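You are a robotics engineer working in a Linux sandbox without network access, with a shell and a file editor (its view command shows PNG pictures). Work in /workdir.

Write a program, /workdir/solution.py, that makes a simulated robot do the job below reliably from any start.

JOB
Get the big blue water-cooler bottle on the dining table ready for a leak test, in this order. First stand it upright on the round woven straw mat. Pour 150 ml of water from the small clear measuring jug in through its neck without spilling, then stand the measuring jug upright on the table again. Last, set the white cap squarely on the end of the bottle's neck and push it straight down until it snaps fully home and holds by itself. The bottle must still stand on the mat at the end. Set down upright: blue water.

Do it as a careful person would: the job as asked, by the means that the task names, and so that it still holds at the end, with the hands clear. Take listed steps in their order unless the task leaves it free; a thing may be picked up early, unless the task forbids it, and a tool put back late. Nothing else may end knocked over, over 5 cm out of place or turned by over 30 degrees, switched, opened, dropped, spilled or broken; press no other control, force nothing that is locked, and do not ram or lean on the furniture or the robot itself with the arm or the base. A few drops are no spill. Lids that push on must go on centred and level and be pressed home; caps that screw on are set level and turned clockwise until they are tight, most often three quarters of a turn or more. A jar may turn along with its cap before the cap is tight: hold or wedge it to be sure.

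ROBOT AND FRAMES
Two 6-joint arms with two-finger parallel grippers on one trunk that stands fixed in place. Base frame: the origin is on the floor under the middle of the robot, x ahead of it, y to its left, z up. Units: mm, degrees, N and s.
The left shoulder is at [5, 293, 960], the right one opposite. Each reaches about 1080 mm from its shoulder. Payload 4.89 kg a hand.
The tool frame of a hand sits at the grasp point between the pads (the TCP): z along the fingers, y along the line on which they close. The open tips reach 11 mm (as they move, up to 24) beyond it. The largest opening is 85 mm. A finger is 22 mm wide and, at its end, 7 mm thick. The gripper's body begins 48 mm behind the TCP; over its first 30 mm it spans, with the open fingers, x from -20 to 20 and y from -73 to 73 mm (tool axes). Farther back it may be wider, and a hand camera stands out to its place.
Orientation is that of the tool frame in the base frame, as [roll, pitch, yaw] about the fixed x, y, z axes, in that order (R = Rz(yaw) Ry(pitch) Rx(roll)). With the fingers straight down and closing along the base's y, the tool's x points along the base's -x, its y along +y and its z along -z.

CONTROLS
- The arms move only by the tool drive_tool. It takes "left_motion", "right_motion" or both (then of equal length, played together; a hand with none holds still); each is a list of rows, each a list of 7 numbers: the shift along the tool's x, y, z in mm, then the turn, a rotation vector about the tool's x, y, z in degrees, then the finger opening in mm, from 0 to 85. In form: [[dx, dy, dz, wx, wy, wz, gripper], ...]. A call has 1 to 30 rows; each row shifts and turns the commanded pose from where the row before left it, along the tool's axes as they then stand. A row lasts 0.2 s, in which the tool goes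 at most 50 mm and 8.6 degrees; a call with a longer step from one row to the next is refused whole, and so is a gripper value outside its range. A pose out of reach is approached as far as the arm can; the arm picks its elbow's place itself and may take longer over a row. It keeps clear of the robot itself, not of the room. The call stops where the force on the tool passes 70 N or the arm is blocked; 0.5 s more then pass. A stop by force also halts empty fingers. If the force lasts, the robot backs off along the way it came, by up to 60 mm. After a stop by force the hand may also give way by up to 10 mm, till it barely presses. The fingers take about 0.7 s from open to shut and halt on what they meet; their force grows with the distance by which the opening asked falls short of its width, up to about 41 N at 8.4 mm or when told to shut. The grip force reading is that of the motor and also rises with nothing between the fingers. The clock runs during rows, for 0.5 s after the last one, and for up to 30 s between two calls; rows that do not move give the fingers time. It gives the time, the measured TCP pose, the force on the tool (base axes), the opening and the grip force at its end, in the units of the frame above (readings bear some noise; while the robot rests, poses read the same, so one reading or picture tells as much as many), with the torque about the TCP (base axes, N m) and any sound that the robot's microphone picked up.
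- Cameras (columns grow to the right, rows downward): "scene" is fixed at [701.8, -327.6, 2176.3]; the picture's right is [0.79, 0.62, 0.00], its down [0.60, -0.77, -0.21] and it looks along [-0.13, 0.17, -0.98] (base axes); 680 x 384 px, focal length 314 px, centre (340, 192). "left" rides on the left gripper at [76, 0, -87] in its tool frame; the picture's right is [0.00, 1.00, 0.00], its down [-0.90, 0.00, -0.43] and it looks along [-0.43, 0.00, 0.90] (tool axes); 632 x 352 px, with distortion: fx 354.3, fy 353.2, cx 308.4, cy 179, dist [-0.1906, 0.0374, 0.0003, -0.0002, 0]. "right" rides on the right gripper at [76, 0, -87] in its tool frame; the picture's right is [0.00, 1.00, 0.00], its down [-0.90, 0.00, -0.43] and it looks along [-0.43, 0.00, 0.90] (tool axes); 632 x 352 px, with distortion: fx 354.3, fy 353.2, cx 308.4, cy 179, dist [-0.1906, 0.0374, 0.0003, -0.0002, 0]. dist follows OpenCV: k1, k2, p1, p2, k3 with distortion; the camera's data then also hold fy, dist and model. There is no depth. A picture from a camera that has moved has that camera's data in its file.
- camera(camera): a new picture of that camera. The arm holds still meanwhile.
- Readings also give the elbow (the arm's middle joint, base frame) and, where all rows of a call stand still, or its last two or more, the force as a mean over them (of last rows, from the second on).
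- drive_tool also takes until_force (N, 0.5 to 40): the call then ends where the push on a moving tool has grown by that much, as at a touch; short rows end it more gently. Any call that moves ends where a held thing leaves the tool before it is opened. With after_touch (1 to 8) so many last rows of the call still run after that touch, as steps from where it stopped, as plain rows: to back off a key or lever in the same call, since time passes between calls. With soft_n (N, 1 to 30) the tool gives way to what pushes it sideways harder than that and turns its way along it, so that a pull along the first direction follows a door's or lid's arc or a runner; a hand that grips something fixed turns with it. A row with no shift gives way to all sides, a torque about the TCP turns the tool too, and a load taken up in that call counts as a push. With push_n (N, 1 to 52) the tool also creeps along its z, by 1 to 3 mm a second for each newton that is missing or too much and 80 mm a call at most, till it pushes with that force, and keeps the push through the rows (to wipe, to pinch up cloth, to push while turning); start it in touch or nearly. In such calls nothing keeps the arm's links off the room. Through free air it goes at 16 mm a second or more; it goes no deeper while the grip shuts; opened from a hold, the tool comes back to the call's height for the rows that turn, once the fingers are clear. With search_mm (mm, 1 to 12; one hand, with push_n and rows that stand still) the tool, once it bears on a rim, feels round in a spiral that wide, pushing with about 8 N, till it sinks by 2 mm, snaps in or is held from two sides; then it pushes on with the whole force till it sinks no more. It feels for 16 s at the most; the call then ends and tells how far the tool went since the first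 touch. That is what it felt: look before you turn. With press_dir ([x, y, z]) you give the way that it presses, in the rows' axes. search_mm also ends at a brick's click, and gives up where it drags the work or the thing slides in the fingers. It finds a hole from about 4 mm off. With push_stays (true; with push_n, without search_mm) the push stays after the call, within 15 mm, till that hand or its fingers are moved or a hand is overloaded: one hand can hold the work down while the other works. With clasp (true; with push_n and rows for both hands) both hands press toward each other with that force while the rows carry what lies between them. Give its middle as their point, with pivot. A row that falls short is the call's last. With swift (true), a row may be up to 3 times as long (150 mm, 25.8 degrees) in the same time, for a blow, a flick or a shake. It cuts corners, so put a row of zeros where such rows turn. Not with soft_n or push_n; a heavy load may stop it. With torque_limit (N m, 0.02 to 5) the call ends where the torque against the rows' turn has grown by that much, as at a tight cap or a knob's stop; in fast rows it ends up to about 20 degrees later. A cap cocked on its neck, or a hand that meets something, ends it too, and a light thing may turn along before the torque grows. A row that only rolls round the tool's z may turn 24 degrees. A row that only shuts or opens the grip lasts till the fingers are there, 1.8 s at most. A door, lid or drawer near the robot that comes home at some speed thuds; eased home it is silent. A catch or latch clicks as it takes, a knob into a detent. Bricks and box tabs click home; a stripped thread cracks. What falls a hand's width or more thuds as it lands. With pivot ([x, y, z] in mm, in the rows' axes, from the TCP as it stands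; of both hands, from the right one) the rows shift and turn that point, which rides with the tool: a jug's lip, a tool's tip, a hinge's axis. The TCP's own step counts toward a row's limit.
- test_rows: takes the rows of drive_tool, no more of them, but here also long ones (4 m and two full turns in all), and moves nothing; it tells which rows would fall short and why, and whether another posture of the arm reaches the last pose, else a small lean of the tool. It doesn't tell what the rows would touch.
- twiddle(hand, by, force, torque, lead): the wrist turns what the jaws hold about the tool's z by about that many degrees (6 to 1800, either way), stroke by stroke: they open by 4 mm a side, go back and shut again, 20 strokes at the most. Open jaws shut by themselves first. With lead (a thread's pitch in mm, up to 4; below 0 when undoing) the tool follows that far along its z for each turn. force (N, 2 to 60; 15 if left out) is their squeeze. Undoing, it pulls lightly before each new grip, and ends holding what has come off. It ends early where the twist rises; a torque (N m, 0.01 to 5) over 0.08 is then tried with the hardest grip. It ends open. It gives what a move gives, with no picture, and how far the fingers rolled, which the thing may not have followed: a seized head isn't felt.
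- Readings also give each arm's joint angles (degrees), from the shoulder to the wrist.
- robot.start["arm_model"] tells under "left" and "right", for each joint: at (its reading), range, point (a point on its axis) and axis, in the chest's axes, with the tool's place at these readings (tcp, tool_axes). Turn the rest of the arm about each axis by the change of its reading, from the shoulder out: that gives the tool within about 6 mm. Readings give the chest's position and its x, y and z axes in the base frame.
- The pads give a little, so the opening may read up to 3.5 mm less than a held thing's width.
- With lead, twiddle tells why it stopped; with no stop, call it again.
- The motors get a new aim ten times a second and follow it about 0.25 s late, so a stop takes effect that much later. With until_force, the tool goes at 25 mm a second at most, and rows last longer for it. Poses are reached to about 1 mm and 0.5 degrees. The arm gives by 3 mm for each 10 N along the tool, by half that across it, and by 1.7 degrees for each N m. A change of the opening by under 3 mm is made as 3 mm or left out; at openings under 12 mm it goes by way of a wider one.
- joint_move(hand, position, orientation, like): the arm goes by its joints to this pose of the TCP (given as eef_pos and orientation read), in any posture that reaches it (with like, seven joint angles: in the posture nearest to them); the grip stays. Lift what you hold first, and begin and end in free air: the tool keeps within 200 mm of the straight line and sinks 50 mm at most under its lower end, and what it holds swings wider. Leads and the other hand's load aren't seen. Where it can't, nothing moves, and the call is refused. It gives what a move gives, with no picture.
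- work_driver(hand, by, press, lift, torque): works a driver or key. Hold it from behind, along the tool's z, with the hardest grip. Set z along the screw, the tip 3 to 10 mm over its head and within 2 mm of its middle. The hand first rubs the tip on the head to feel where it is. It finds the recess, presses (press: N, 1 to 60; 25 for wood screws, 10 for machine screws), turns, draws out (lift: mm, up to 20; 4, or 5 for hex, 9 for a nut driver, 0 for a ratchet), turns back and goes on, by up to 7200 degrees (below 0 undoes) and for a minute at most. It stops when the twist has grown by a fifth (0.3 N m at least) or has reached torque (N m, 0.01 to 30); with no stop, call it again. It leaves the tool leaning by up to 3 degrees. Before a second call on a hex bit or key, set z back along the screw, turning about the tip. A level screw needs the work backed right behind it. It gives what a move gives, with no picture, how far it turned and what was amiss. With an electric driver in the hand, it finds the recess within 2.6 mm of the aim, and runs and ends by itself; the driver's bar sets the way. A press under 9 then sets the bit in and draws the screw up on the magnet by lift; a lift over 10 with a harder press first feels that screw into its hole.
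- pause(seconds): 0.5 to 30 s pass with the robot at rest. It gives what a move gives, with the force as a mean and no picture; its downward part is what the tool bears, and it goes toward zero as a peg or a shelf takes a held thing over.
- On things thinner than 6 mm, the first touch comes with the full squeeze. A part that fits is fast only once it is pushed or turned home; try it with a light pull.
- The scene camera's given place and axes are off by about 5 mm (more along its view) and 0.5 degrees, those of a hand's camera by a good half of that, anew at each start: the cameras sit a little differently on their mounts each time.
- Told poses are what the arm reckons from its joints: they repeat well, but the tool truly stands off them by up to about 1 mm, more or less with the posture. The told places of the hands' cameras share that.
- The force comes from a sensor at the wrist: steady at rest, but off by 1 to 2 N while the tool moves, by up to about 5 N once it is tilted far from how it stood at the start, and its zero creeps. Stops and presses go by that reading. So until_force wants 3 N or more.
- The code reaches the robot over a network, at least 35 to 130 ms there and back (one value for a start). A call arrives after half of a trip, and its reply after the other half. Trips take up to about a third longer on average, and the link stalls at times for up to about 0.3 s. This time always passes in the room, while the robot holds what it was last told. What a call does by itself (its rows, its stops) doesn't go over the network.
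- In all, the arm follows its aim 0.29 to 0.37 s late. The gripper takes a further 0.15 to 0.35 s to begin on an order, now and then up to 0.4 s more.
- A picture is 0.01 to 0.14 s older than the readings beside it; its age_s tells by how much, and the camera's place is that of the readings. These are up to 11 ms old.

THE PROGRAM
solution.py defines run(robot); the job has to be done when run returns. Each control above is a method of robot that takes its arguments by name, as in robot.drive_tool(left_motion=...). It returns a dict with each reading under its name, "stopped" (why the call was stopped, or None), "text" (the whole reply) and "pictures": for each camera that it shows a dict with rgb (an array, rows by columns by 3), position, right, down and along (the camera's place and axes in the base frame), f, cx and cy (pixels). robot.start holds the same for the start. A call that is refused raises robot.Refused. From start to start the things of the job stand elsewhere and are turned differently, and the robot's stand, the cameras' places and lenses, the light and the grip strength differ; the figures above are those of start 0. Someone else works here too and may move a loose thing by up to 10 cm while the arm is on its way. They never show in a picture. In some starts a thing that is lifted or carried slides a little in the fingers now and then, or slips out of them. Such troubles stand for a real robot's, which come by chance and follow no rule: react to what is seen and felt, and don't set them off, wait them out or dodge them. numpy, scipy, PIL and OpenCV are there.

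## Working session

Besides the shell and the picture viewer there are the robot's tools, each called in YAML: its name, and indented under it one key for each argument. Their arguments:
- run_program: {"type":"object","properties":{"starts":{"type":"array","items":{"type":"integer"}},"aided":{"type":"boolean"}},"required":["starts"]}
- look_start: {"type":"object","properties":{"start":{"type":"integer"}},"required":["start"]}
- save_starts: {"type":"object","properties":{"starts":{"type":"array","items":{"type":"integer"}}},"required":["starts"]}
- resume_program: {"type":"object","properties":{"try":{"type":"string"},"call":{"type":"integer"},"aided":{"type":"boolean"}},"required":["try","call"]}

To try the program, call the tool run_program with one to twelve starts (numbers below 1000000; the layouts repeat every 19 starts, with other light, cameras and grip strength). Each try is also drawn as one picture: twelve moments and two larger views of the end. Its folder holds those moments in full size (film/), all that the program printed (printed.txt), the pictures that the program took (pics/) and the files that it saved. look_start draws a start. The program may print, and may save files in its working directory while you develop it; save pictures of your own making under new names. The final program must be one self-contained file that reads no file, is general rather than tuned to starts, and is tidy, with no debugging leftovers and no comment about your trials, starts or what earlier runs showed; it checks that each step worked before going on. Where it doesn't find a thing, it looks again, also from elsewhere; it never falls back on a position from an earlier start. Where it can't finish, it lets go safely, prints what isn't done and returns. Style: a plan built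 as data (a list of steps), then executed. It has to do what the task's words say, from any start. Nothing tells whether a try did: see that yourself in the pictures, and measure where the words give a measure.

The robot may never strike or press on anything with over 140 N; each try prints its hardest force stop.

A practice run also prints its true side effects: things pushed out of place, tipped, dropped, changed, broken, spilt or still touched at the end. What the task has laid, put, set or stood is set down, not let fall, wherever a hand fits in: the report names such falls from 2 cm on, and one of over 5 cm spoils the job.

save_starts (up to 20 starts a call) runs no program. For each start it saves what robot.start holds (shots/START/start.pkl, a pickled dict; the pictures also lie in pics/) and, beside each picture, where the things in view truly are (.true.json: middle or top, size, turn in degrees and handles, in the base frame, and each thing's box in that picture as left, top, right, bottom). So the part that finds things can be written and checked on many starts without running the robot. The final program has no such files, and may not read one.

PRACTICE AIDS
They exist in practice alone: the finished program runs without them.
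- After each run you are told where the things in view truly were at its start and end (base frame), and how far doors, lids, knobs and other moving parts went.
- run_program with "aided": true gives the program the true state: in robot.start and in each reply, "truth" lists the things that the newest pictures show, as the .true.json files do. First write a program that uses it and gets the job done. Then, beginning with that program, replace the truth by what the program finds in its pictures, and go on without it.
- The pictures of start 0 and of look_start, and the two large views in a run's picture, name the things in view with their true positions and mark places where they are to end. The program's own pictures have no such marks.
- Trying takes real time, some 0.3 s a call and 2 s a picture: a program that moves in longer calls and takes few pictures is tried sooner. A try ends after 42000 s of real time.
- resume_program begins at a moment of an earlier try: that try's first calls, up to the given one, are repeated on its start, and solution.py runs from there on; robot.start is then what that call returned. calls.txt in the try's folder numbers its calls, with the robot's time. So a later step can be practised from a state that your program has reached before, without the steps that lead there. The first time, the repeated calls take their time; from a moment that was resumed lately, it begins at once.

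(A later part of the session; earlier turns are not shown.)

View /tmp/a.png

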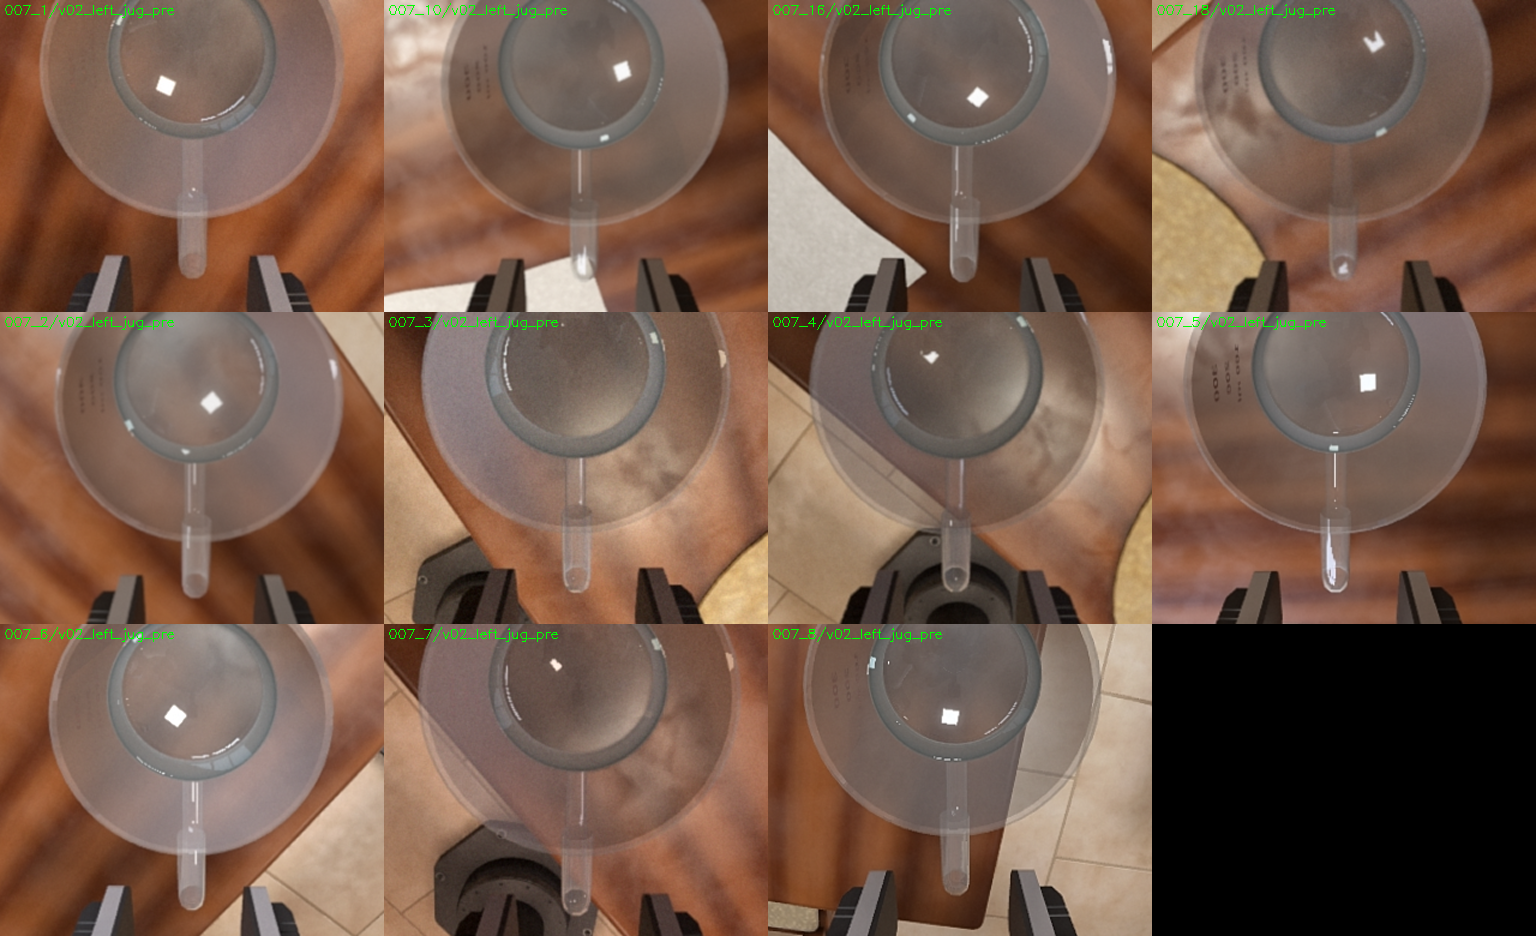

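View /tmp/b.png

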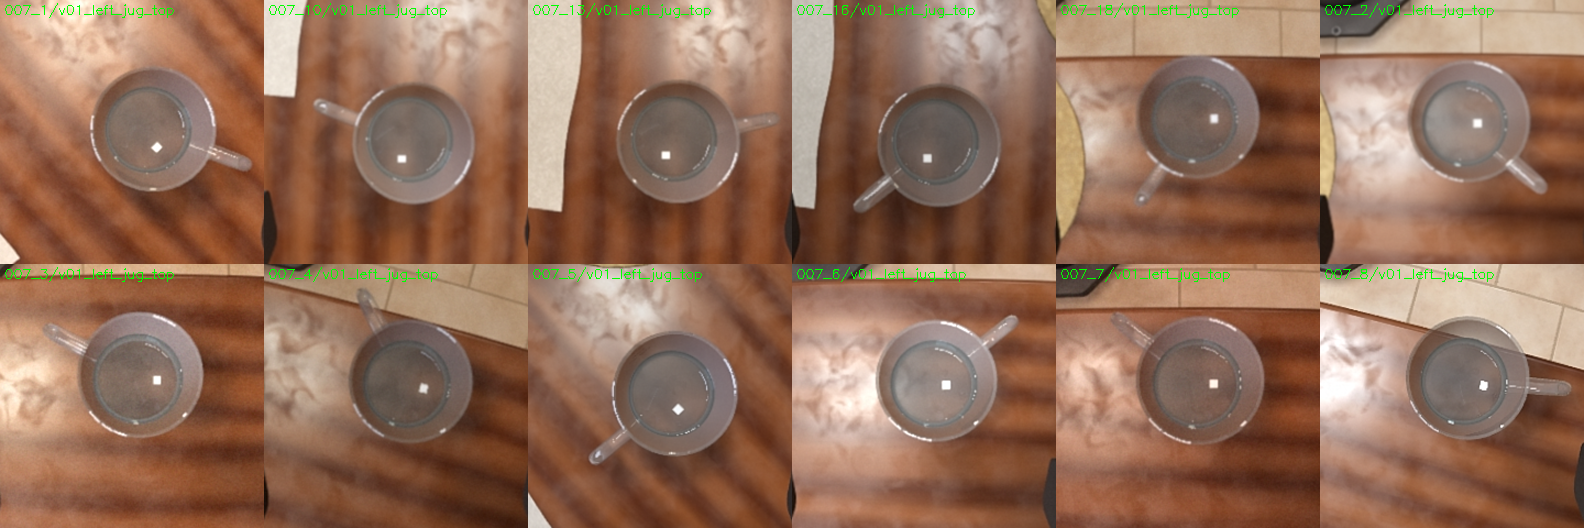

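View /tmp/c.png

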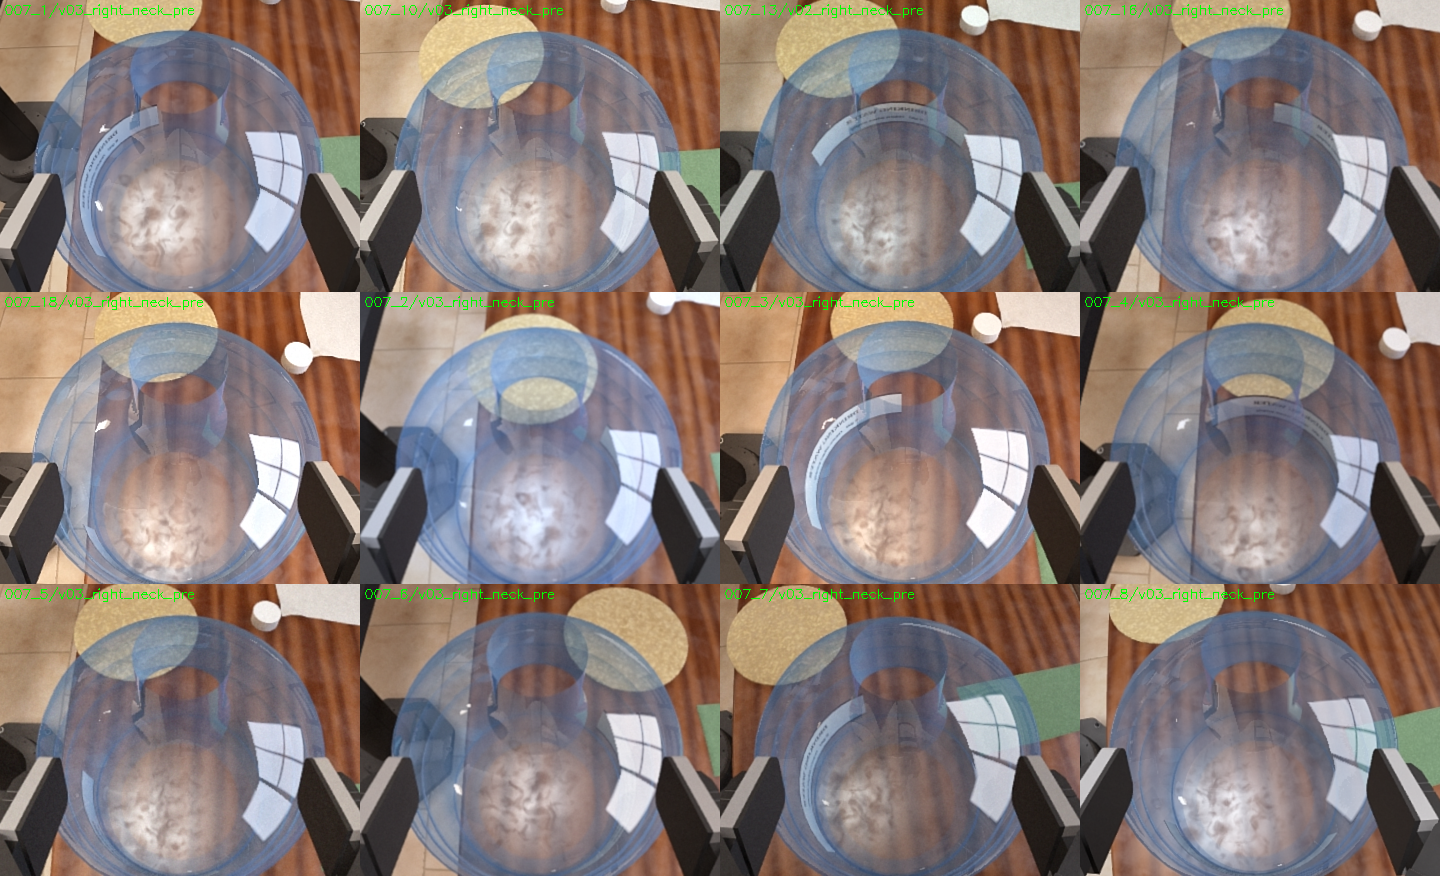

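```bash
cd /workdir; ls; ls dev runs; wc -l dev/*; nproc; free -g
```

```text
dev
pics
runs
shots
solution.py
start0
dev:
base.py
cam.py
e1.py
e2.py
e3.py
e4.py
e5.py
ecommon.py
mont.py
mpk.py
p1_geom.py
p2_motion.py

runs:
002_start0
003_start0
004_start0
005_start12
006_start0
007_start1
007_start10
007_start13
007_start16
007_start18
007_start2
007_start3
007_start4
007_start5
007_start6
007_start7
007_start8
   59 dev/base.py
   22 dev/cam.py
   35 dev/e1.py
   72 dev/e2.py
   21 dev/e3.py
   33 dev/e4.py
   22 dev/e5.py
   25 dev/ecommon.py
    8 dev/mont.py
   14 dev/mpk.py
  146 dev/p1_geom.py
  185 dev/p2_motion.py
  642 total
2
               total        used        free      shared  buff/cache   available
Mem:               3           0           3           0           0           3
Swap:              0           0           0
```

```bash
cd /workdir; cat dev/p1_geom.py dev/p2_motion.py
```

```text
import itertools
import math

import cv2
import numpy as np
from scipy import ndimage, optimize
from scipy.spatial.transform import Rotation

UP = np.array([0.0, 0.0, 1.0])
HANDS = ("left", "right")


# ---------------------------------------------------------------- geometry

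def unit(v):
    v = np.asarray(v, float)
    return v / np.linalg.norm(v, axis=-1, keepdims=True)


def heading(deg):
    a = np.radians(deg)
    return np.stack([np.cos(a), np.sin(a), np.zeros_like(a)], -1)


def bearing(v):
    return math.degrees(math.atan2(v[1], v[0]))


def wrap(deg):
    return (deg + 180.0) % 360.0 - 180.0


def at(xy, z):
    return np.array([xy[0], xy[1], z], float)


def gap(a, b):
    """Horizontal distance between two points."""
    return math.hypot(a[0] - b[0], a[1] - b[1])


def turn(axis, deg):
    return Rotation.from_rotvec(unit(axis) * math.radians(deg)).as_matrix()


def pose(p, R=np.eye(3)):
    T = np.eye(4)
    T[:3, :3], T[:3, 3] = R, p
    return T


def moved(T, shift):
    return pose(T[:3, 3] + shift, T[:3, :3])


def apply(T, points):
    return np.asarray(points, float) @ T[:3, :3].T + T[:3, 3]


def aim(yaw, down, flip=False):
    """Tool axes: fingers toward a heading, dipped, closing level; camera on top unless flipped."""
    h, d = heading(yaw), math.radians(down)
    z = h * math.cos(d) - UP * math.sin(d)
    x = (h * math.sin(d) + UP * math.cos(d)) * (-1 if flip else 1)
    return np.column_stack([x, np.cross(z, x), z])


def between(A, B, n=12):
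    """Poses on the straight way from A to B, both included."""
    w = Rotation.from_matrix(A[:3, :3].T @ B[:3, :3]).as_rotvec()
    s = np.linspace(0, 1, n + 1)[:, None]
    T = np.tile(np.eye(4), (n + 1, 1, 1))
    T[:, :3, :3] = A[:3, :3] @ Rotation.from_rotvec(s * w).as_matrix()
    T[:, :3, 3] = A[:3, 3] + s * (B[:3, 3] - A[:3, 3])
    return T


# ---------------------------------------------------------------- kinematics

CAMERA_AT = np.array([76.0, 0.0, -87.0])
CAMERA_DIP = 25.5


class Kinematics:
    """Closed-form model of one arm (elbow up, wrist not flipped), on arrays of poses."""

    def __init__(self, start, hand):
        model = start["arm_model"][hand]
        point, axis = np.array(model["point"]), np.array(model["axis"])
        self.mirror = np.array([1.0, -1.0 if hand == "left" else 1.0, 1.0])
        self.base = point[0] + start["chest position"]
        self.upper = np.linalg.norm(np.cross(point[3] - point[1], axis[1]))
        self.fore = np.linalg.norm(np.cross(point[4] - point[3], axis[1]))
        self.side = abs((point[5] - point[0]) @ axis[1])
        self.wrist = abs((point[6] - point[5]) @ axis[5])
        self.hand = abs((np.array(model["tcp"]) - point[5]) @ axis[6])
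        self.range = np.delete(np.array(model["range"]), 2, 0)

    def joints(self, T):
        """Joint angles for tool poses; NaN where they are out of reach."""
        T = np.asarray(T).reshape(-1, 4, 4)
        x, z = T[:, :3, 0] * self.mirror, T[:, :3, 2] * self.mirror
        w = (T[:, :3, 3] - self.base) * self.mirror - self.hand * z
        with np.errstate(invalid="ignore"):
            q1 = np.arctan2(w[:, 1], w[:, 0]) - np.arcsin(self.side / np.hypot(w[:, 0], w[:, 1]))
            u, n = heading(np.degrees(q1)), heading(np.degrees(q1) + 90)
            a = unit(np.cross(z, n))
            c = w - self.wrist * a
            r, h = (c * u).sum(1), c[:, 2]
            q3 = np.arccos((r * r + h * h - self.upper ** 2 - self.fore ** 2) / (2 * self.upper * self.fore))
            q2 = np.arctan2(r, h) - np.arctan2(self.fore * np.sin(q3), self.upper + self.fore * np.cos(q3))
            q4 = q2 + q3 - np.arctan2(-a[:, 2], (a * u).sum(1))
            q5 = np.arccos((z * n).sum(1))
            q6 = np.arctan2(-(np.cross(z, a) * x).sum(1), -(a * x).sum(1))
        q = np.degrees(np.stack([q1, q2, q3, q4, q5, q6], 1))
        middle = self.range[3].mean()
        q[:, 3] = middle + wrap(q[:, 3] - middle)
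        return q

    def forward(self, q):
        """Tool poses for joint angles, and the corner points of the links."""
        q = np.asarray(q, float).reshape(-1, 6)
        u, n = heading(q[:, 0]), heading(q[:, 0] + 90)
        _, q2, q3, q4, q5, q6 = np.radians(q).T[:, :, None]
        phi = q2 + q3 - q4
        elbow = self.upper * (np.sin(q2) * u + np.cos(q2) * UP)
        wrist = elbow + self.fore * (np.sin(q2 + q3) * u + np.cos(q2 + q3) * UP)
        a = np.cos(phi) * u - np.sin(phi) * UP
        z = np.cos(q5) * n - np.sin(q5) * (np.sin(phi) * u + np.cos(phi) * UP)
        x = -np.cos(q6) * a - np.sin(q6) * np.cross(z, a)
        w = wrist + self.side * n + self.wrist * a
        corners = np.stack([self.side * n, elbow + self.side * n, elbow, wrist, wrist + self.side * n, w], 1)
        x, z = x * self.mirror, z * self.mirror
        T = np.tile(np.eye(4), (len(q), 1, 1))
        T[:, :3, :3] = np.stack([x, np.cross(z, x), z], 2)
        T[:, :3, 3] = w * self.mirror + self.base + self.hand * z
        return T, corners * self.mirror + self.base

    def ease(self, q):
        """Degrees by which a joint path keeps off its limits, a stretched elbow and a straight wrist."""
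        if np.isnan(q).any() or (len(q) > 1 and np.abs(np.diff(q, axis=0)).max() > 60):
            return -1.0
        room = np.minimum(q - self.range[:, 0], self.range[:, 1] - q)
        room[:, 2] = np.minimum(room[:, 2], q[:, 2] - 12)
        room[:, 4] = np.minimum(room[:, 4] - 5, q[:, 4] - 12)
        return room.min()


# ---------------------------------------------------------------- arms

class Trouble(Exception):
    """A step went wrong in a way that another attempt may put right."""


# Balls that wrap the hand: x, y, z in the tool frame, and radius.
HAND_BALLS = np.array([[0, 0, -75, 36], [0, 0, -110, 42], [0, 0, -150, 45], [0, 0, -195, 50],
                       [76, 0, -100, 28], [45, 0, -105, 28]], float)
LINK_RADII = (62, 60, 48, 50, 50)
NO_LOAD = np.zeros((0, 4))


def finger_balls(opening):
    half = opening / 2
    one = [[0, half + 2, 4, 9], [0, half + 4, -14, 12], [0, half + 10, -36, 16], [0, half + 12, -62, 20]]
    return np.array(one + [[x, -y, z, r] for x, y, z, r in one], float)


def room_around(points, radii, posts):
    """Least distance from balls to the table and to upright posts (xy, radius, top)."""
    room = points[..., 2] - TABLE - radii
    for xy, radius, top in posts:
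        side = np.hypot(points[..., 0] - xy[0], points[..., 1] - xy[1]) - radius
        over = points[..., 2] - top
        away = np.where((side > 0) & (over > 0), np.hypot(side, over), np.maximum(side, over))
        room = np.minimum(room, away - radii)
    return room.min()


class Arm:
    """One arm: its readings, its clearance from the room and its moves."""

    def __init__(self, cell, hand):
        self.cell, self.hand = cell, hand
        self.kin = Kinematics(cell.robot.start, hand)
        self.opening = 85.0
        self.load = NO_LOAD

    def read(self, name):
        return np.array(self.cell.state[f"{self.hand}_{name}"], float)

    @property
    def tool(self):
        return pose(self.read("eef_pos"), Rotation.from_euler("xyz", self.read("orientation"), degrees=True).as_matrix())

    @property
    def joints(self):
        q = self.kin.joints(self.tool)
        return np.delete(self.read("joint angles"), 2)[None] if np.isnan(q).any() else q

    @property
    def other(self):
        return next(arm for arm in self.cell.arms if arm is not self)

    def balls(self, q, opening=None, load=None):
        """Centres and radii of balls that wrap the arm, the hand and what it holds."""
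        T, corners = self.kin.forward(q)
        centres, radii = [], []
        for i, radius in enumerate(LINK_RADII):
            s = np.linspace(0, 1, 9 if i in (0, 2) else 3)[None, :, None]
            centres.append(corners[:, i, None] * (1 - s) + corners[:, i + 1, None] * s)
            radii += [radius] * s.size
        local = np.vstack([HAND_BALLS, finger_balls(self.opening if opening is None else opening),
                           self.load if load is None else load])
        centres.append(np.einsum("nij,kj->nki", T[:, :3, :3], local[:, :3]) + T[:, None, :3, 3])
        return np.concatenate(centres, 1), np.concatenate([radii, local[:, 3]])

    def room(self, q, posts, opening=None, load=None, alone=False):
        """Least clearance along a joint path from the table, the posts and the other arm."""
        centres, radii = self.balls(q, opening, load)
        room = room_around(centres, radii, posts)
        if not alone:
            theirs, their_radii = self.other.balls(self.other.joints)
            apart = np.linalg.norm(centres[:, :, None] - theirs[0], axis=-1) - radii[:, None] - their_radii
            room = min(room, apart.min() - 15)
        return room

    def rate(self, poses, posts, enough=30.0, **how):
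        """How comfortably the tool passes these poses: below zero it cannot, one is all one needs."""
        q = self.kin.joints(poses)
        ease = self.kin.ease(q)
        if ease <= 0:
            return -1.0
        return min(ease / 30.0, self.room(q, posts, **how) / enough, 1.0)

    def drive(self, rows, **options):
        rows = [[float(v) for v in row] for row in rows]
        return self.cell.note(self.cell.robot.drive_tool(**{f"{self.hand}_motion": rows}, **options))

    def rows_through(self, poses):
        rows, A = [], self.tool
        for B in poses:
            step = np.linalg.inv(A) @ B
            rows.append([*step[:3, 3], *Rotation.from_matrix(step[:3, :3]).as_rotvec(degrees=True), self.opening])
            A = B
        return rows

    def follow(self, path, speed=220.0, spin=38.0):
        """Lead the tool along a path of poses, starting and ending gently (mm/s, degrees/s)."""
        path = np.concatenate([self.tool[None], np.asarray(path).reshape(-1, 4, 4)])
        turns = Rotation.from_matrix(path[:, :3, :3])
        steps = (turns[:-1].inv() * turns[1:]).as_rotvec()
        time = np.maximum(np.linalg.norm(np.diff(path[:, :3, 3], axis=0), axis=1) / speed,
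                          np.degrees(np.linalg.norm(steps, axis=1)) / spin)
        time = np.concatenate([[0], np.cumsum(time + 1e-6)])
        calls = math.ceil(time[-1] / 4.6)
        share = time[-1] / calls
        pace = np.ones(math.ceil(share / 0.2) + 5)
        for i, slow in enumerate((0.15, 0.5, 0.85)):
            pace[i] = pace[-1 - i] = slow
        for call in range(calls):
            ticks = share * (call + np.cumsum(pace) / pace.sum())
            k = np.clip(np.searchsorted(time, ticks) - 1, 0, len(steps) - 1)
            s = ((ticks - time[k]) / (time[k + 1] - time[k]))[:, None]
            poses = np.tile(np.eye(4), (len(k), 1, 1))
            poses[:, :3, :3] = (turns[k] * Rotation.from_rotvec(steps[k] * s)).as_matrix()
            poses[:, :3, 3] = path[k, :3, 3] * (1 - s) + path[k + 1, :3, 3] * s
            stopped = self.drive(self.rows_through(poses))["stopped"]
            if stopped:
                raise Trouble(f"the {self.hand} arm was stopped: {stopped}")
            if np.linalg.norm(self.tool[:3, 3] - poses[-1, :3, 3]) > 12:
                raise Trouble(f"the {self.hand} arm fell short of its way")

    def line(self, goal, speed=150.0, spin=30.0):
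        self.follow(goal, speed, spin)

    def shift(self, by, speed=150.0):
        self.follow(moved(self.tool, by), speed)

    def route(self, goal, posts):
        """A clear joint path to a pose: straight if possible, else over one or two postures in between."""
        start, end = self.joints[0], self.kin.joints(goal)[0]
        if np.isnan(end).any():
            return None
        need = min(35.0, self.room(start, posts) - 3, self.room(end, posts) - 3)
        chance = np.random.default_rng(0)
        detours = [[]]
        for spread in (8, 16, 30):
            for shares in ([0.5], [0.1], [0.9], [0.15, 0.85]):
                detours += [[start + (end - start) * s + chance.normal(0, spread, 6) for s in shares] for _ in range(25)]
        ways = sorted((np.array([start, *via, end]) for via in detours),
                      key=lambda way: np.linalg.norm(np.diff(way, axis=0), axis=1).sum())
        ease = min(5.0, self.kin.ease(start[None]) - 1, self.kin.ease(end[None]) - 1)
        for way in ways:
            q = np.concatenate([np.linspace(a, b, 2 + int(np.abs(b - a)[:5].max() / 3 + abs(b - a)[5] / 10))
                                for a, b in zip(way, way[1:])])
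            if self.kin.ease(q) >= ease and self.room(q, posts, alone=True) >= need and self.room(q, posts) >= need:
                return q
        return None

    def travel(self, goal, posts, speed=230.0, spin=40.0):
        q = self.route(goal, posts)
        if q is None:
            raise Trouble(f"no clear way for the {self.hand} arm")
        self.follow(self.kin.forward(q)[0], speed, spin)

    def park(self, posts):
        self.travel(self.kin.forward([-25, -5, 65, 70, 90, 60])[0][0], posts)

    def jaws(self, opening):
        self.opening = float(opening)
        self.drive([[0, 0, 0, 0, 0, 0, opening]])
        return float(self.read("width"))

    def force(self, seconds=1.0):
        self.cell.note(self.cell.robot.pause(seconds=seconds))
        return self.read("ft_force")

    def touch_down(self, reach, force=4.0, step=2.5):
        """Lower the tool until it meets something; tell whether it did."""
        count = min(30, math.ceil(reach / step))
        down = self.tool[:3, :3].T @ -UP * reach / count
        return bool(self.drive([[*down, 0, 0, 0, self.opening]] * count, until_force=force)["stopped"])

    def view(self):
        return self.cell.view(self.hand)


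def viewpoint(target, yaw, down, distance, flip=False):
    """Tool pose whose camera looks at a point from this heading, dip and distance."""
    R = aim(yaw, down + (CAMERA_DIP if flip else -CAMERA_DIP), flip)
    return pose(np.asarray(target) - aim(yaw, down)[:, 2] * distance - R @ CAMERA_AT, R)
```

```bash
cd /workdir; cat dev/ecommon.py dev/e2.py dev/e4.py dev/e5.py dev/cam.py dev/mont.py dev/mpk.py
```

```text
import pickle
TABLE = 755.0
class Cell:
    def __init__(s, robot):
        s.robot = robot; s.state = dict(robot.start); s.n = 0
        s.arms = [Arm(s, h) for h in HANDS]; s.left, s.right = s.arms
    def note(s, r):
        s.state.update({k: v for k, v in r.items()})
        if r['stopped']: print('   stopped:', r['stopped'])
        extra = [l for l in r['text'].split('\n') if not l.startswith(('t:', 'left_', 'right_', 'chest', 'left joints', 'right joints'))]
        if extra: print('   ', extra)
        return r
    def view(s, cam, name=''):
        r = s.robot.camera(camera=cam); s.state['truth'] = r.get('truth'); s.n += 1
        pickle.dump(dict(pictures=r['pictures'], truth=r.get('truth'), state={k: v for k, v in s.state.items() if k not in ('pictures', 'arm_model')}), open(f'v{s.n:02d}_{cam}_{name}.pkl', 'wb'))
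        return r
    def show(s, arm, tag):
        print(tag, 't', s.state['t'], arm.read('eef_pos'), arm.read('orientation'), 'F', arm.read('ft_force'), 'M', arm.read('moment'), 'w', arm.read('width'), arm.read('grip_force'))
def thing(tr, n): return [t for t in tr if n in t['name']][0]
def bposts(B): return [(B, 136, 1110), (B, 100, 1145), (B, 38, 1175), (B, 29, 1238)]
def jug_pose(lip, yaw, tilt):
    """jug frame: origin at the foot's middle, x toward the lip (away from the handle)."""
    R = turn(UP, yaw) @ turn([0, 1, 0], tilt)
    return pose(np.asarray(lip) - R @ [43, 0, 125], R)

import pickle
TABLE = 755.0
class Cell:
    def __init__(s, robot):
        s.robot = robot; s.state = dict(robot.start); s.n = 0
        s.arms = [Arm(s, h) for h in HANDS]; s.left, s.right = s.arms
    def note(s, r):
        s.state.update({k: v for k, v in r.items()})
        if r['stopped']: print('   stopped:', r['stopped'])
        extra = [l for l in r['text'].split('\n') if not l.startswith(('t:', 'left_', 'right_', 'chest', 'left joints', 'right joints'))]
        if extra: print('   ', extra)
        return r
    def view(s, cam, name=''):
        r = s.robot.camera(camera=cam); s.state['truth'] = r.get('truth'); s.n += 1
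        pickle.dump(dict(pictures=r['pictures'], truth=r.get('truth'), state={k: v for k, v in s.state.items() if k not in ('pictures', 'arm_model')}), open(f'v{s.n:02d}_{cam}_{name}.pkl', 'wb'))
        return r
    def show(s, arm, tag):
        print(tag, 't', s.state['t'], arm.read('eef_pos'), arm.read('orientation'), 'F', arm.read('ft_force'), 'M', arm.read('moment'), 'w', arm.read('width'), arm.read('grip_force'))
def thing(tr, n): return [t for t in tr if n in t['name']][0]
def bposts(B): return [(B, 136, 1110), (B, 100, 1145), (B, 38, 1175), (B, 29, 1238)]
def jug_pose(lip, yaw, tilt):
    """jug frame: origin at the foot's middle, x toward the lip (away from the handle)."""
    R = turn(UP, yaw) @ turn([0, 1, 0], tilt)
    return pose(np.asarray(lip) - R @ [43, 0, 125], R)
def run(robot):
    c = Cell(robot); L, R = c.left, c.right
    tr = robot.start['truth']
    B = np.array(thing(tr, 'gallon')['centre']); M = np.array(thing(tr, 'mat')['centre']); j = thing(tr, 'measuring')
    jy = j['yaw']; J = np.array(j['centre']) - 19 * heading(jy)
    jposts = [(J, 90, 880)]
    L.park(bposts(B) + jposts)
    best = max((R.rate(between(pose(at(B, 1210), aim(y1, 40)), pose(at(M, 1230), aim(y2, 40))), bposts(B)[:2], alone=True), -abs(y2 - y1), y1, y2) for y1 in range(0, 120, 10) for y2 in range(y1 - 30, y1 + 61, 15))
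    print(best); y1, y2 = best[2:]
    G = pose(at(B, 1208), aim(y1, 40))
    R.travel(moved(G, -G[:3, 2] * 120), bposts(B))
    c.view('right', 'neck_pre')
    R.line(G); c.view('right', 'neck_at')
    R.force(2); c.show(R, 'open'); R.jaws(0); R.force(2); c.show(R, 'shut')
    R.shift(UP * 18, 40); R.force(2); c.show(R, 'lifted'); c.view('right', 'neck_held')
    R.line(pose(at(M, 1226), aim(y2, 40)), 100, 15); R.force(2); c.show(R, 'carried')
    print(R.touch_down(25, 4, 1.5)); c.show(R, 'touch'); R.force(1); c.show(R, 'down')
    R.jaws(85); R.force(1); c.show(R, 'open'); c.view('right', 'neck_put')
    R.shift(-R.tool[:3, 2] * 100)
    c.view('right', 'neck_after'); print(c.state['truth'])
    B = np.array(thing(c.state['truth'], 'gallon')['centre'])
    posts = bposts(B)
    py = bearing(L.kin.base - B)
    R.travel(viewpoint(at(B, 1260), py - 90, 12, 270), posts); c.view('right', 'obs')
    # jug
    Jp = pose(at(J, TABLE), turn(UP, jy + 180))
    grip = pose([-70, 0, 103], np.diag([1., -1, -1]))
    G = Jp @ grip
    L.opening = 50
    L.travel(moved(G, UP * 130), posts + jposts); c.view('left', 'jug_pre')
    L.line(G, 80); c.view('left', 'jug_at')
    for i in range(4): L.force(2); c.show(L, 'open')
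    L.jaws(0); L.force(1); c.show(L, 'shut')
    L.shift(UP * 20, 40)
    for i in range(4): L.force(2); c.show(L, 'lifted')
    for i in range(2): L.force(10); c.show(L, 'lifted10')
    print(c.state['text'])
    c.view('left', 'jug_held'); print(c.state['truth'])
    side = heading(py - 90)
    stage = jug_pose(at(B, 1300) + side * 230, py, 35) @ grip
    L.shift(UP * 120)
    q0 = L.joints[0]; q1 = L.kin.joints(stage)[0]; print(q0, q1)
    flat = jug_pose(at(B, 1050) + side * 300, py, 0) @ grip
    L.travel(flat, posts, 120, 25)
    L.line(stage, 100, 15); L.force(2); c.show(L, 'stage')
    L.line(jug_pose(at(B, 1290), py, 45) @ grip, 80, 15); L.force(2); c.show(L, 'over')
    c.view('right', 'pour45'); print(c.state['truth']); c.view('left', 'pour45')
def run(robot):
    c = Cell(robot); L, R = c.left, c.right
    B = np.array([591., 107, 0]); jy = 59; J = np.array([739., 501, 0]) - 23.5 * heading(jy)
    posts = bposts(B); jposts = [(J, 90, 880)]
    py = bearing(L.kin.base - B)
    Jp = pose(at(J, TABLE), turn(UP, jy + 180))
    grip = pose([-59, 0, 102], np.diag([1., -1, -1]))
    G = Jp @ grip
    L.opening = 36
    L.travel(moved(G, UP * 70), posts + jposts); c.view('left', 'jug_pre')
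    L.line(G, 80); c.view('left', 'jug_at')
    L.jaws(0); c.show(L, 'shut')
    L.shift(UP * 20, 40); L.force(3); c.show(L, 'lifted')
    c.view('left', 'jug_held')
    side = heading(py - 90)
    L.shift(UP * 120)
    L.travel(jug_pose(at(B, 1050) + side * 300, py, 0) @ grip, posts, 120, 25)
    L.line(jug_pose(at(B, 1300) + side * 230, py, 35) @ grip, 100, 15)
    L.line(jug_pose(at(B, 1285), py, 45) @ grip, 80, 15); L.force(2); c.show(L, 'over')
    c.view('right', 'pour45'); print(thing(c.state['truth'], 'measuring')); c.view('left', 'pour45')
    def P(t):
        h = 1237 + 8 + 27 / math.tan(math.radians(min(t, 90)))
        return jug_pose(at(B, h) - heading(py) * 6, py, t) @ grip
    L.follow([P(t) for t in np.arange(46, 61)], 60, 8)
    for t in (60, 64, 67, 70, 73, 76, 79, 82, 85, 88, 92):
        L.line(P(t), 30, 2.0); c.view('right', f'pour{t}a'); L.force(3); c.show(L, f'tilt {t}'); print('   ', c.state['left_mean force'], thing(c.state['truth'], 'measuring'))
        if t in (64, 70, 76, 82, 92): c.view('right', f'pour{t}b')
    c.view('left', 'pour92')
    L.follow([P(t) for t in np.arange(91, 44, -1)], 60, 20); L.line(jug_pose(at(B, 1285), py, 45) @ grip, 80, 15); L.force(3); c.show(L, 'over')
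    L.line(jug_pose(at(B, 1300) + side * 230, py, 35) @ grip, 150, 25)
    L.line(jug_pose(at(B, 1050) + side * 300, py, 0) @ grip, 150, 25)
    L.travel(moved(G, UP * 100), posts); L.line(moved(G, UP * 20)); L.force(3); c.show(L, 'lifted'); c.view('left', 'jug_held')
    L.line(G, 30); L.jaws(36); L.force(3); c.show(L, 'open'); L.shift(UP * 80); print(c.view('left', 'end')['truth'])
import time
def run(robot):
    t0 = time.time()
    c = Cell(robot); L, R = c.left, c.right
    tr = robot.start['truth']
    pickle.dump(dict(pictures=robot.start['pictures'], truth=tr), open('start.pkl', 'wb'))
    B = np.array(thing(tr, 'gallon')['centre']); M = np.array(thing(tr, 'mat')['centre']); j = thing(tr, 'measuring')
    jy = j['yaw']; J = np.array(j['centre']) - 23.5 * heading(jy)
    posts = bposts(B) + [(J, 46, 880), (J + heading(jy) * 70, 20, 872)]
    def best(arm, poses):
        q = arm.joints
        return max(poses, key=lambda T: arm.rate(T[None], posts) - np.nan_to_num(np.abs(arm.kin.joints(T) - q).max() / 400))
    L.travel(best(L, [viewpoint(at(J + [12, -9, 0], 880), y, 90, 280) for y in range(0, 360, 15)]), posts); c.view('left', 'jug_top')
    G = pose(at(J, TABLE), turn(UP, jy + 180)) @ pose([-59, 0, 105], np.diag([1., -1, -1]))
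    L.opening = 36
    P = moved(G, UP * 60)
    if L.rate(P[None], posts) > 0:
        L.travel(P, posts); c.view('left', 'jug_pre')
    else: print('no grasp', L.kin.joints(P))
    G = best(R, [moved(pose(at(B, 1208), aim(y, 40)), -aim(y, 40)[:, 2] * 110) for y in range(20, 100, 10)])
    R.travel(G, posts); c.view('right', 'neck_pre')
    print('wall', t0 % 10000, time.time() % 10000)
import numpy as np, cv2, pickle, json
class Cam:
    def __init__(s,p):
        s.p=p; s.rgb=p.get('rgb'); s.c=np.array(p['position'],float)
        R=np.array([p['right'],p['down'],p['along']],float); u,_,v=np.linalg.svd(R); s.R=u@v
        s.f=np.array([p['f'],p.get('fy',p['f'])]); s.o=np.array([p['cx'],p['cy']])
        s.d=np.array(p.get('dist',[0,0,0,0,0]),float)
    def proj(s,P):
        q=(np.asarray(P,float)-s.c)@s.R.T; x=q[...,0]/q[...,2]; y=q[...,1]/q[...,2]
        k1,k2,p1,p2,k3=s.d; r=x*x+y*y; a=1+k1*r+k2*r*r+k3*r**3
        return np.stack([x*a+2*p1*x*y+p2*(r+2*x*x), y*a+p1*(r+2*y*y)+2*p2*x*y],-1)*s.f+s.o
    def ray(s,uv):
        uv=np.asarray(uv,float); K=np.array([[s.f[0],0,s.o[0]],[0,s.f[1],s.o[1]],[0,0,1]])
        n=cv2.undistortPointsIter(uv.reshape(-1,1,2),K,s.d,None,None,(3,30,1e-9)).reshape(uv.shape)
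        d=np.concatenate([n,np.ones(n.shape[:-1]+(1,))],-1)@s.R
        return d/np.linalg.norm(d,axis=-1,keepdims=True)
    def plane(s,uv,P,n):
        d=s.ray(uv); t=(np.asarray(P)-s.c)@n/(d@n); return s.c+d*t[...,None]
def load(f):
    r=pickle.load(open(f,'rb')); return Cam(list(r['pictures'].values())[0])
def loadpng(f):
    p=json.load(open(f[:-4]+'.json')); p['rgb']=cv2.imread(f)[...,::-1].copy(); return Cam(p)
import sys
from PIL import Image
out=sys.argv[1]; cols=int(sys.argv[2]); fs=sys.argv[3:]
ims=[Image.open(f).convert('RGB') for f in fs]
w=max(i.width for i in ims); h=max(i.height for i in ims)
W=Image.new('RGB',(w*cols,h*((len(ims)+cols-1)//cols)))
for k,i in enumerate(ims): W.paste(i,(w*(k%cols),h*(k//cols)))
W.save(out)
import sys,pickle
import numpy as np, cv2
from PIL import Image
out=sys.argv[1]; cols=int(sys.argv[2]); box=eval(sys.argv[3]); S=float(sys.argv[4]); fs=sys.argv[5:]
ims=[]
for f in fs:
    a=list(pickle.load(open(f,'rb'))['pictures'].values())[0]['rgb']
    if box: a=a[box[1]:box[3],box[0]:box[2]]
    a=cv2.resize(a,None,fx=S,fy=S,interpolation=cv2.INTER_CUBIC)
    cv2.putText(a,f[5:-4].replace('start',''),(4,14),0,0.45,(0,255,0),1); ims.append(Image.fromarray(a))
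w=max(i.width for i in ims); h=max(i.height for i in ims)
W=Image.new('RGB',(w*cols,h*((len(ims)+cols-1)//cols)))
for k,i in enumerate(ims): W.paste(i,(w*(k%cols),h*(k//cols)))
W.save(out)
```

```bash
cd /workdir; ls shots/0 shots/0/pics; cat shots/0/pics/*scene*.true.json; echo; cat shots/0/pics/000_scene.json; python3 dev/mont.py /tmp/m.png 2 shots/{0,3,6,18,9,14}/pics/*scene.png
```

```text
shots/0:
pics
start.pkl

shots/0/pics:
000_left.json
000_left.png
000_left.true.json
000_right.json
000_right.png
000_right.true.json
000_scene.json
000_scene.png
000_scene.true.json
{"time_s": 0.0, "things": [{"name": "five-gallon water jug", "centre": [666.0, -368.0, 994.0], "size": [270.0, 257.0, 478.0], "yaw": -11.0, "tilt": 0, "foot_top_z": [755.0, 1233.0], "box": [287, 223, 366, 304]}, {"name": "woven place mat", "centre": [595.0, 107.0, 757.0], "size": [280.0, 280.0, 4.0], "yaw": -166.0, "tilt": 0, "foot_top_z": [755.0, 759.0], "box": [351, 142, 411, 199]}, {"name": "measuring jug", "centre": [739.0, 501.0, 818.0], "size": [133.0, 86.0, 125.0], "yaw": 59.0, "tilt": 0, "foot_top_z": [755.0, 880.0], "handles": [[769.0, 552.0, 827.0]], "box": [441, 106, 474, 135]}, {"name": "dining table", "top": [650.0, 50.0, 755.0], "size": [1240.0, 380.0], "yaw": 90.0}]}
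{"position": [701.8, -327.6, 2176.3], "right": [0.7876, 0.6162, 0.0], "down": [0.6019, -0.7694, -0.2139], "along": [-0.1318, 0.1685, -0.9769], "f": 314.1, "cx": 340.0, "cy": 192.0, "age_s": 0.029}
```

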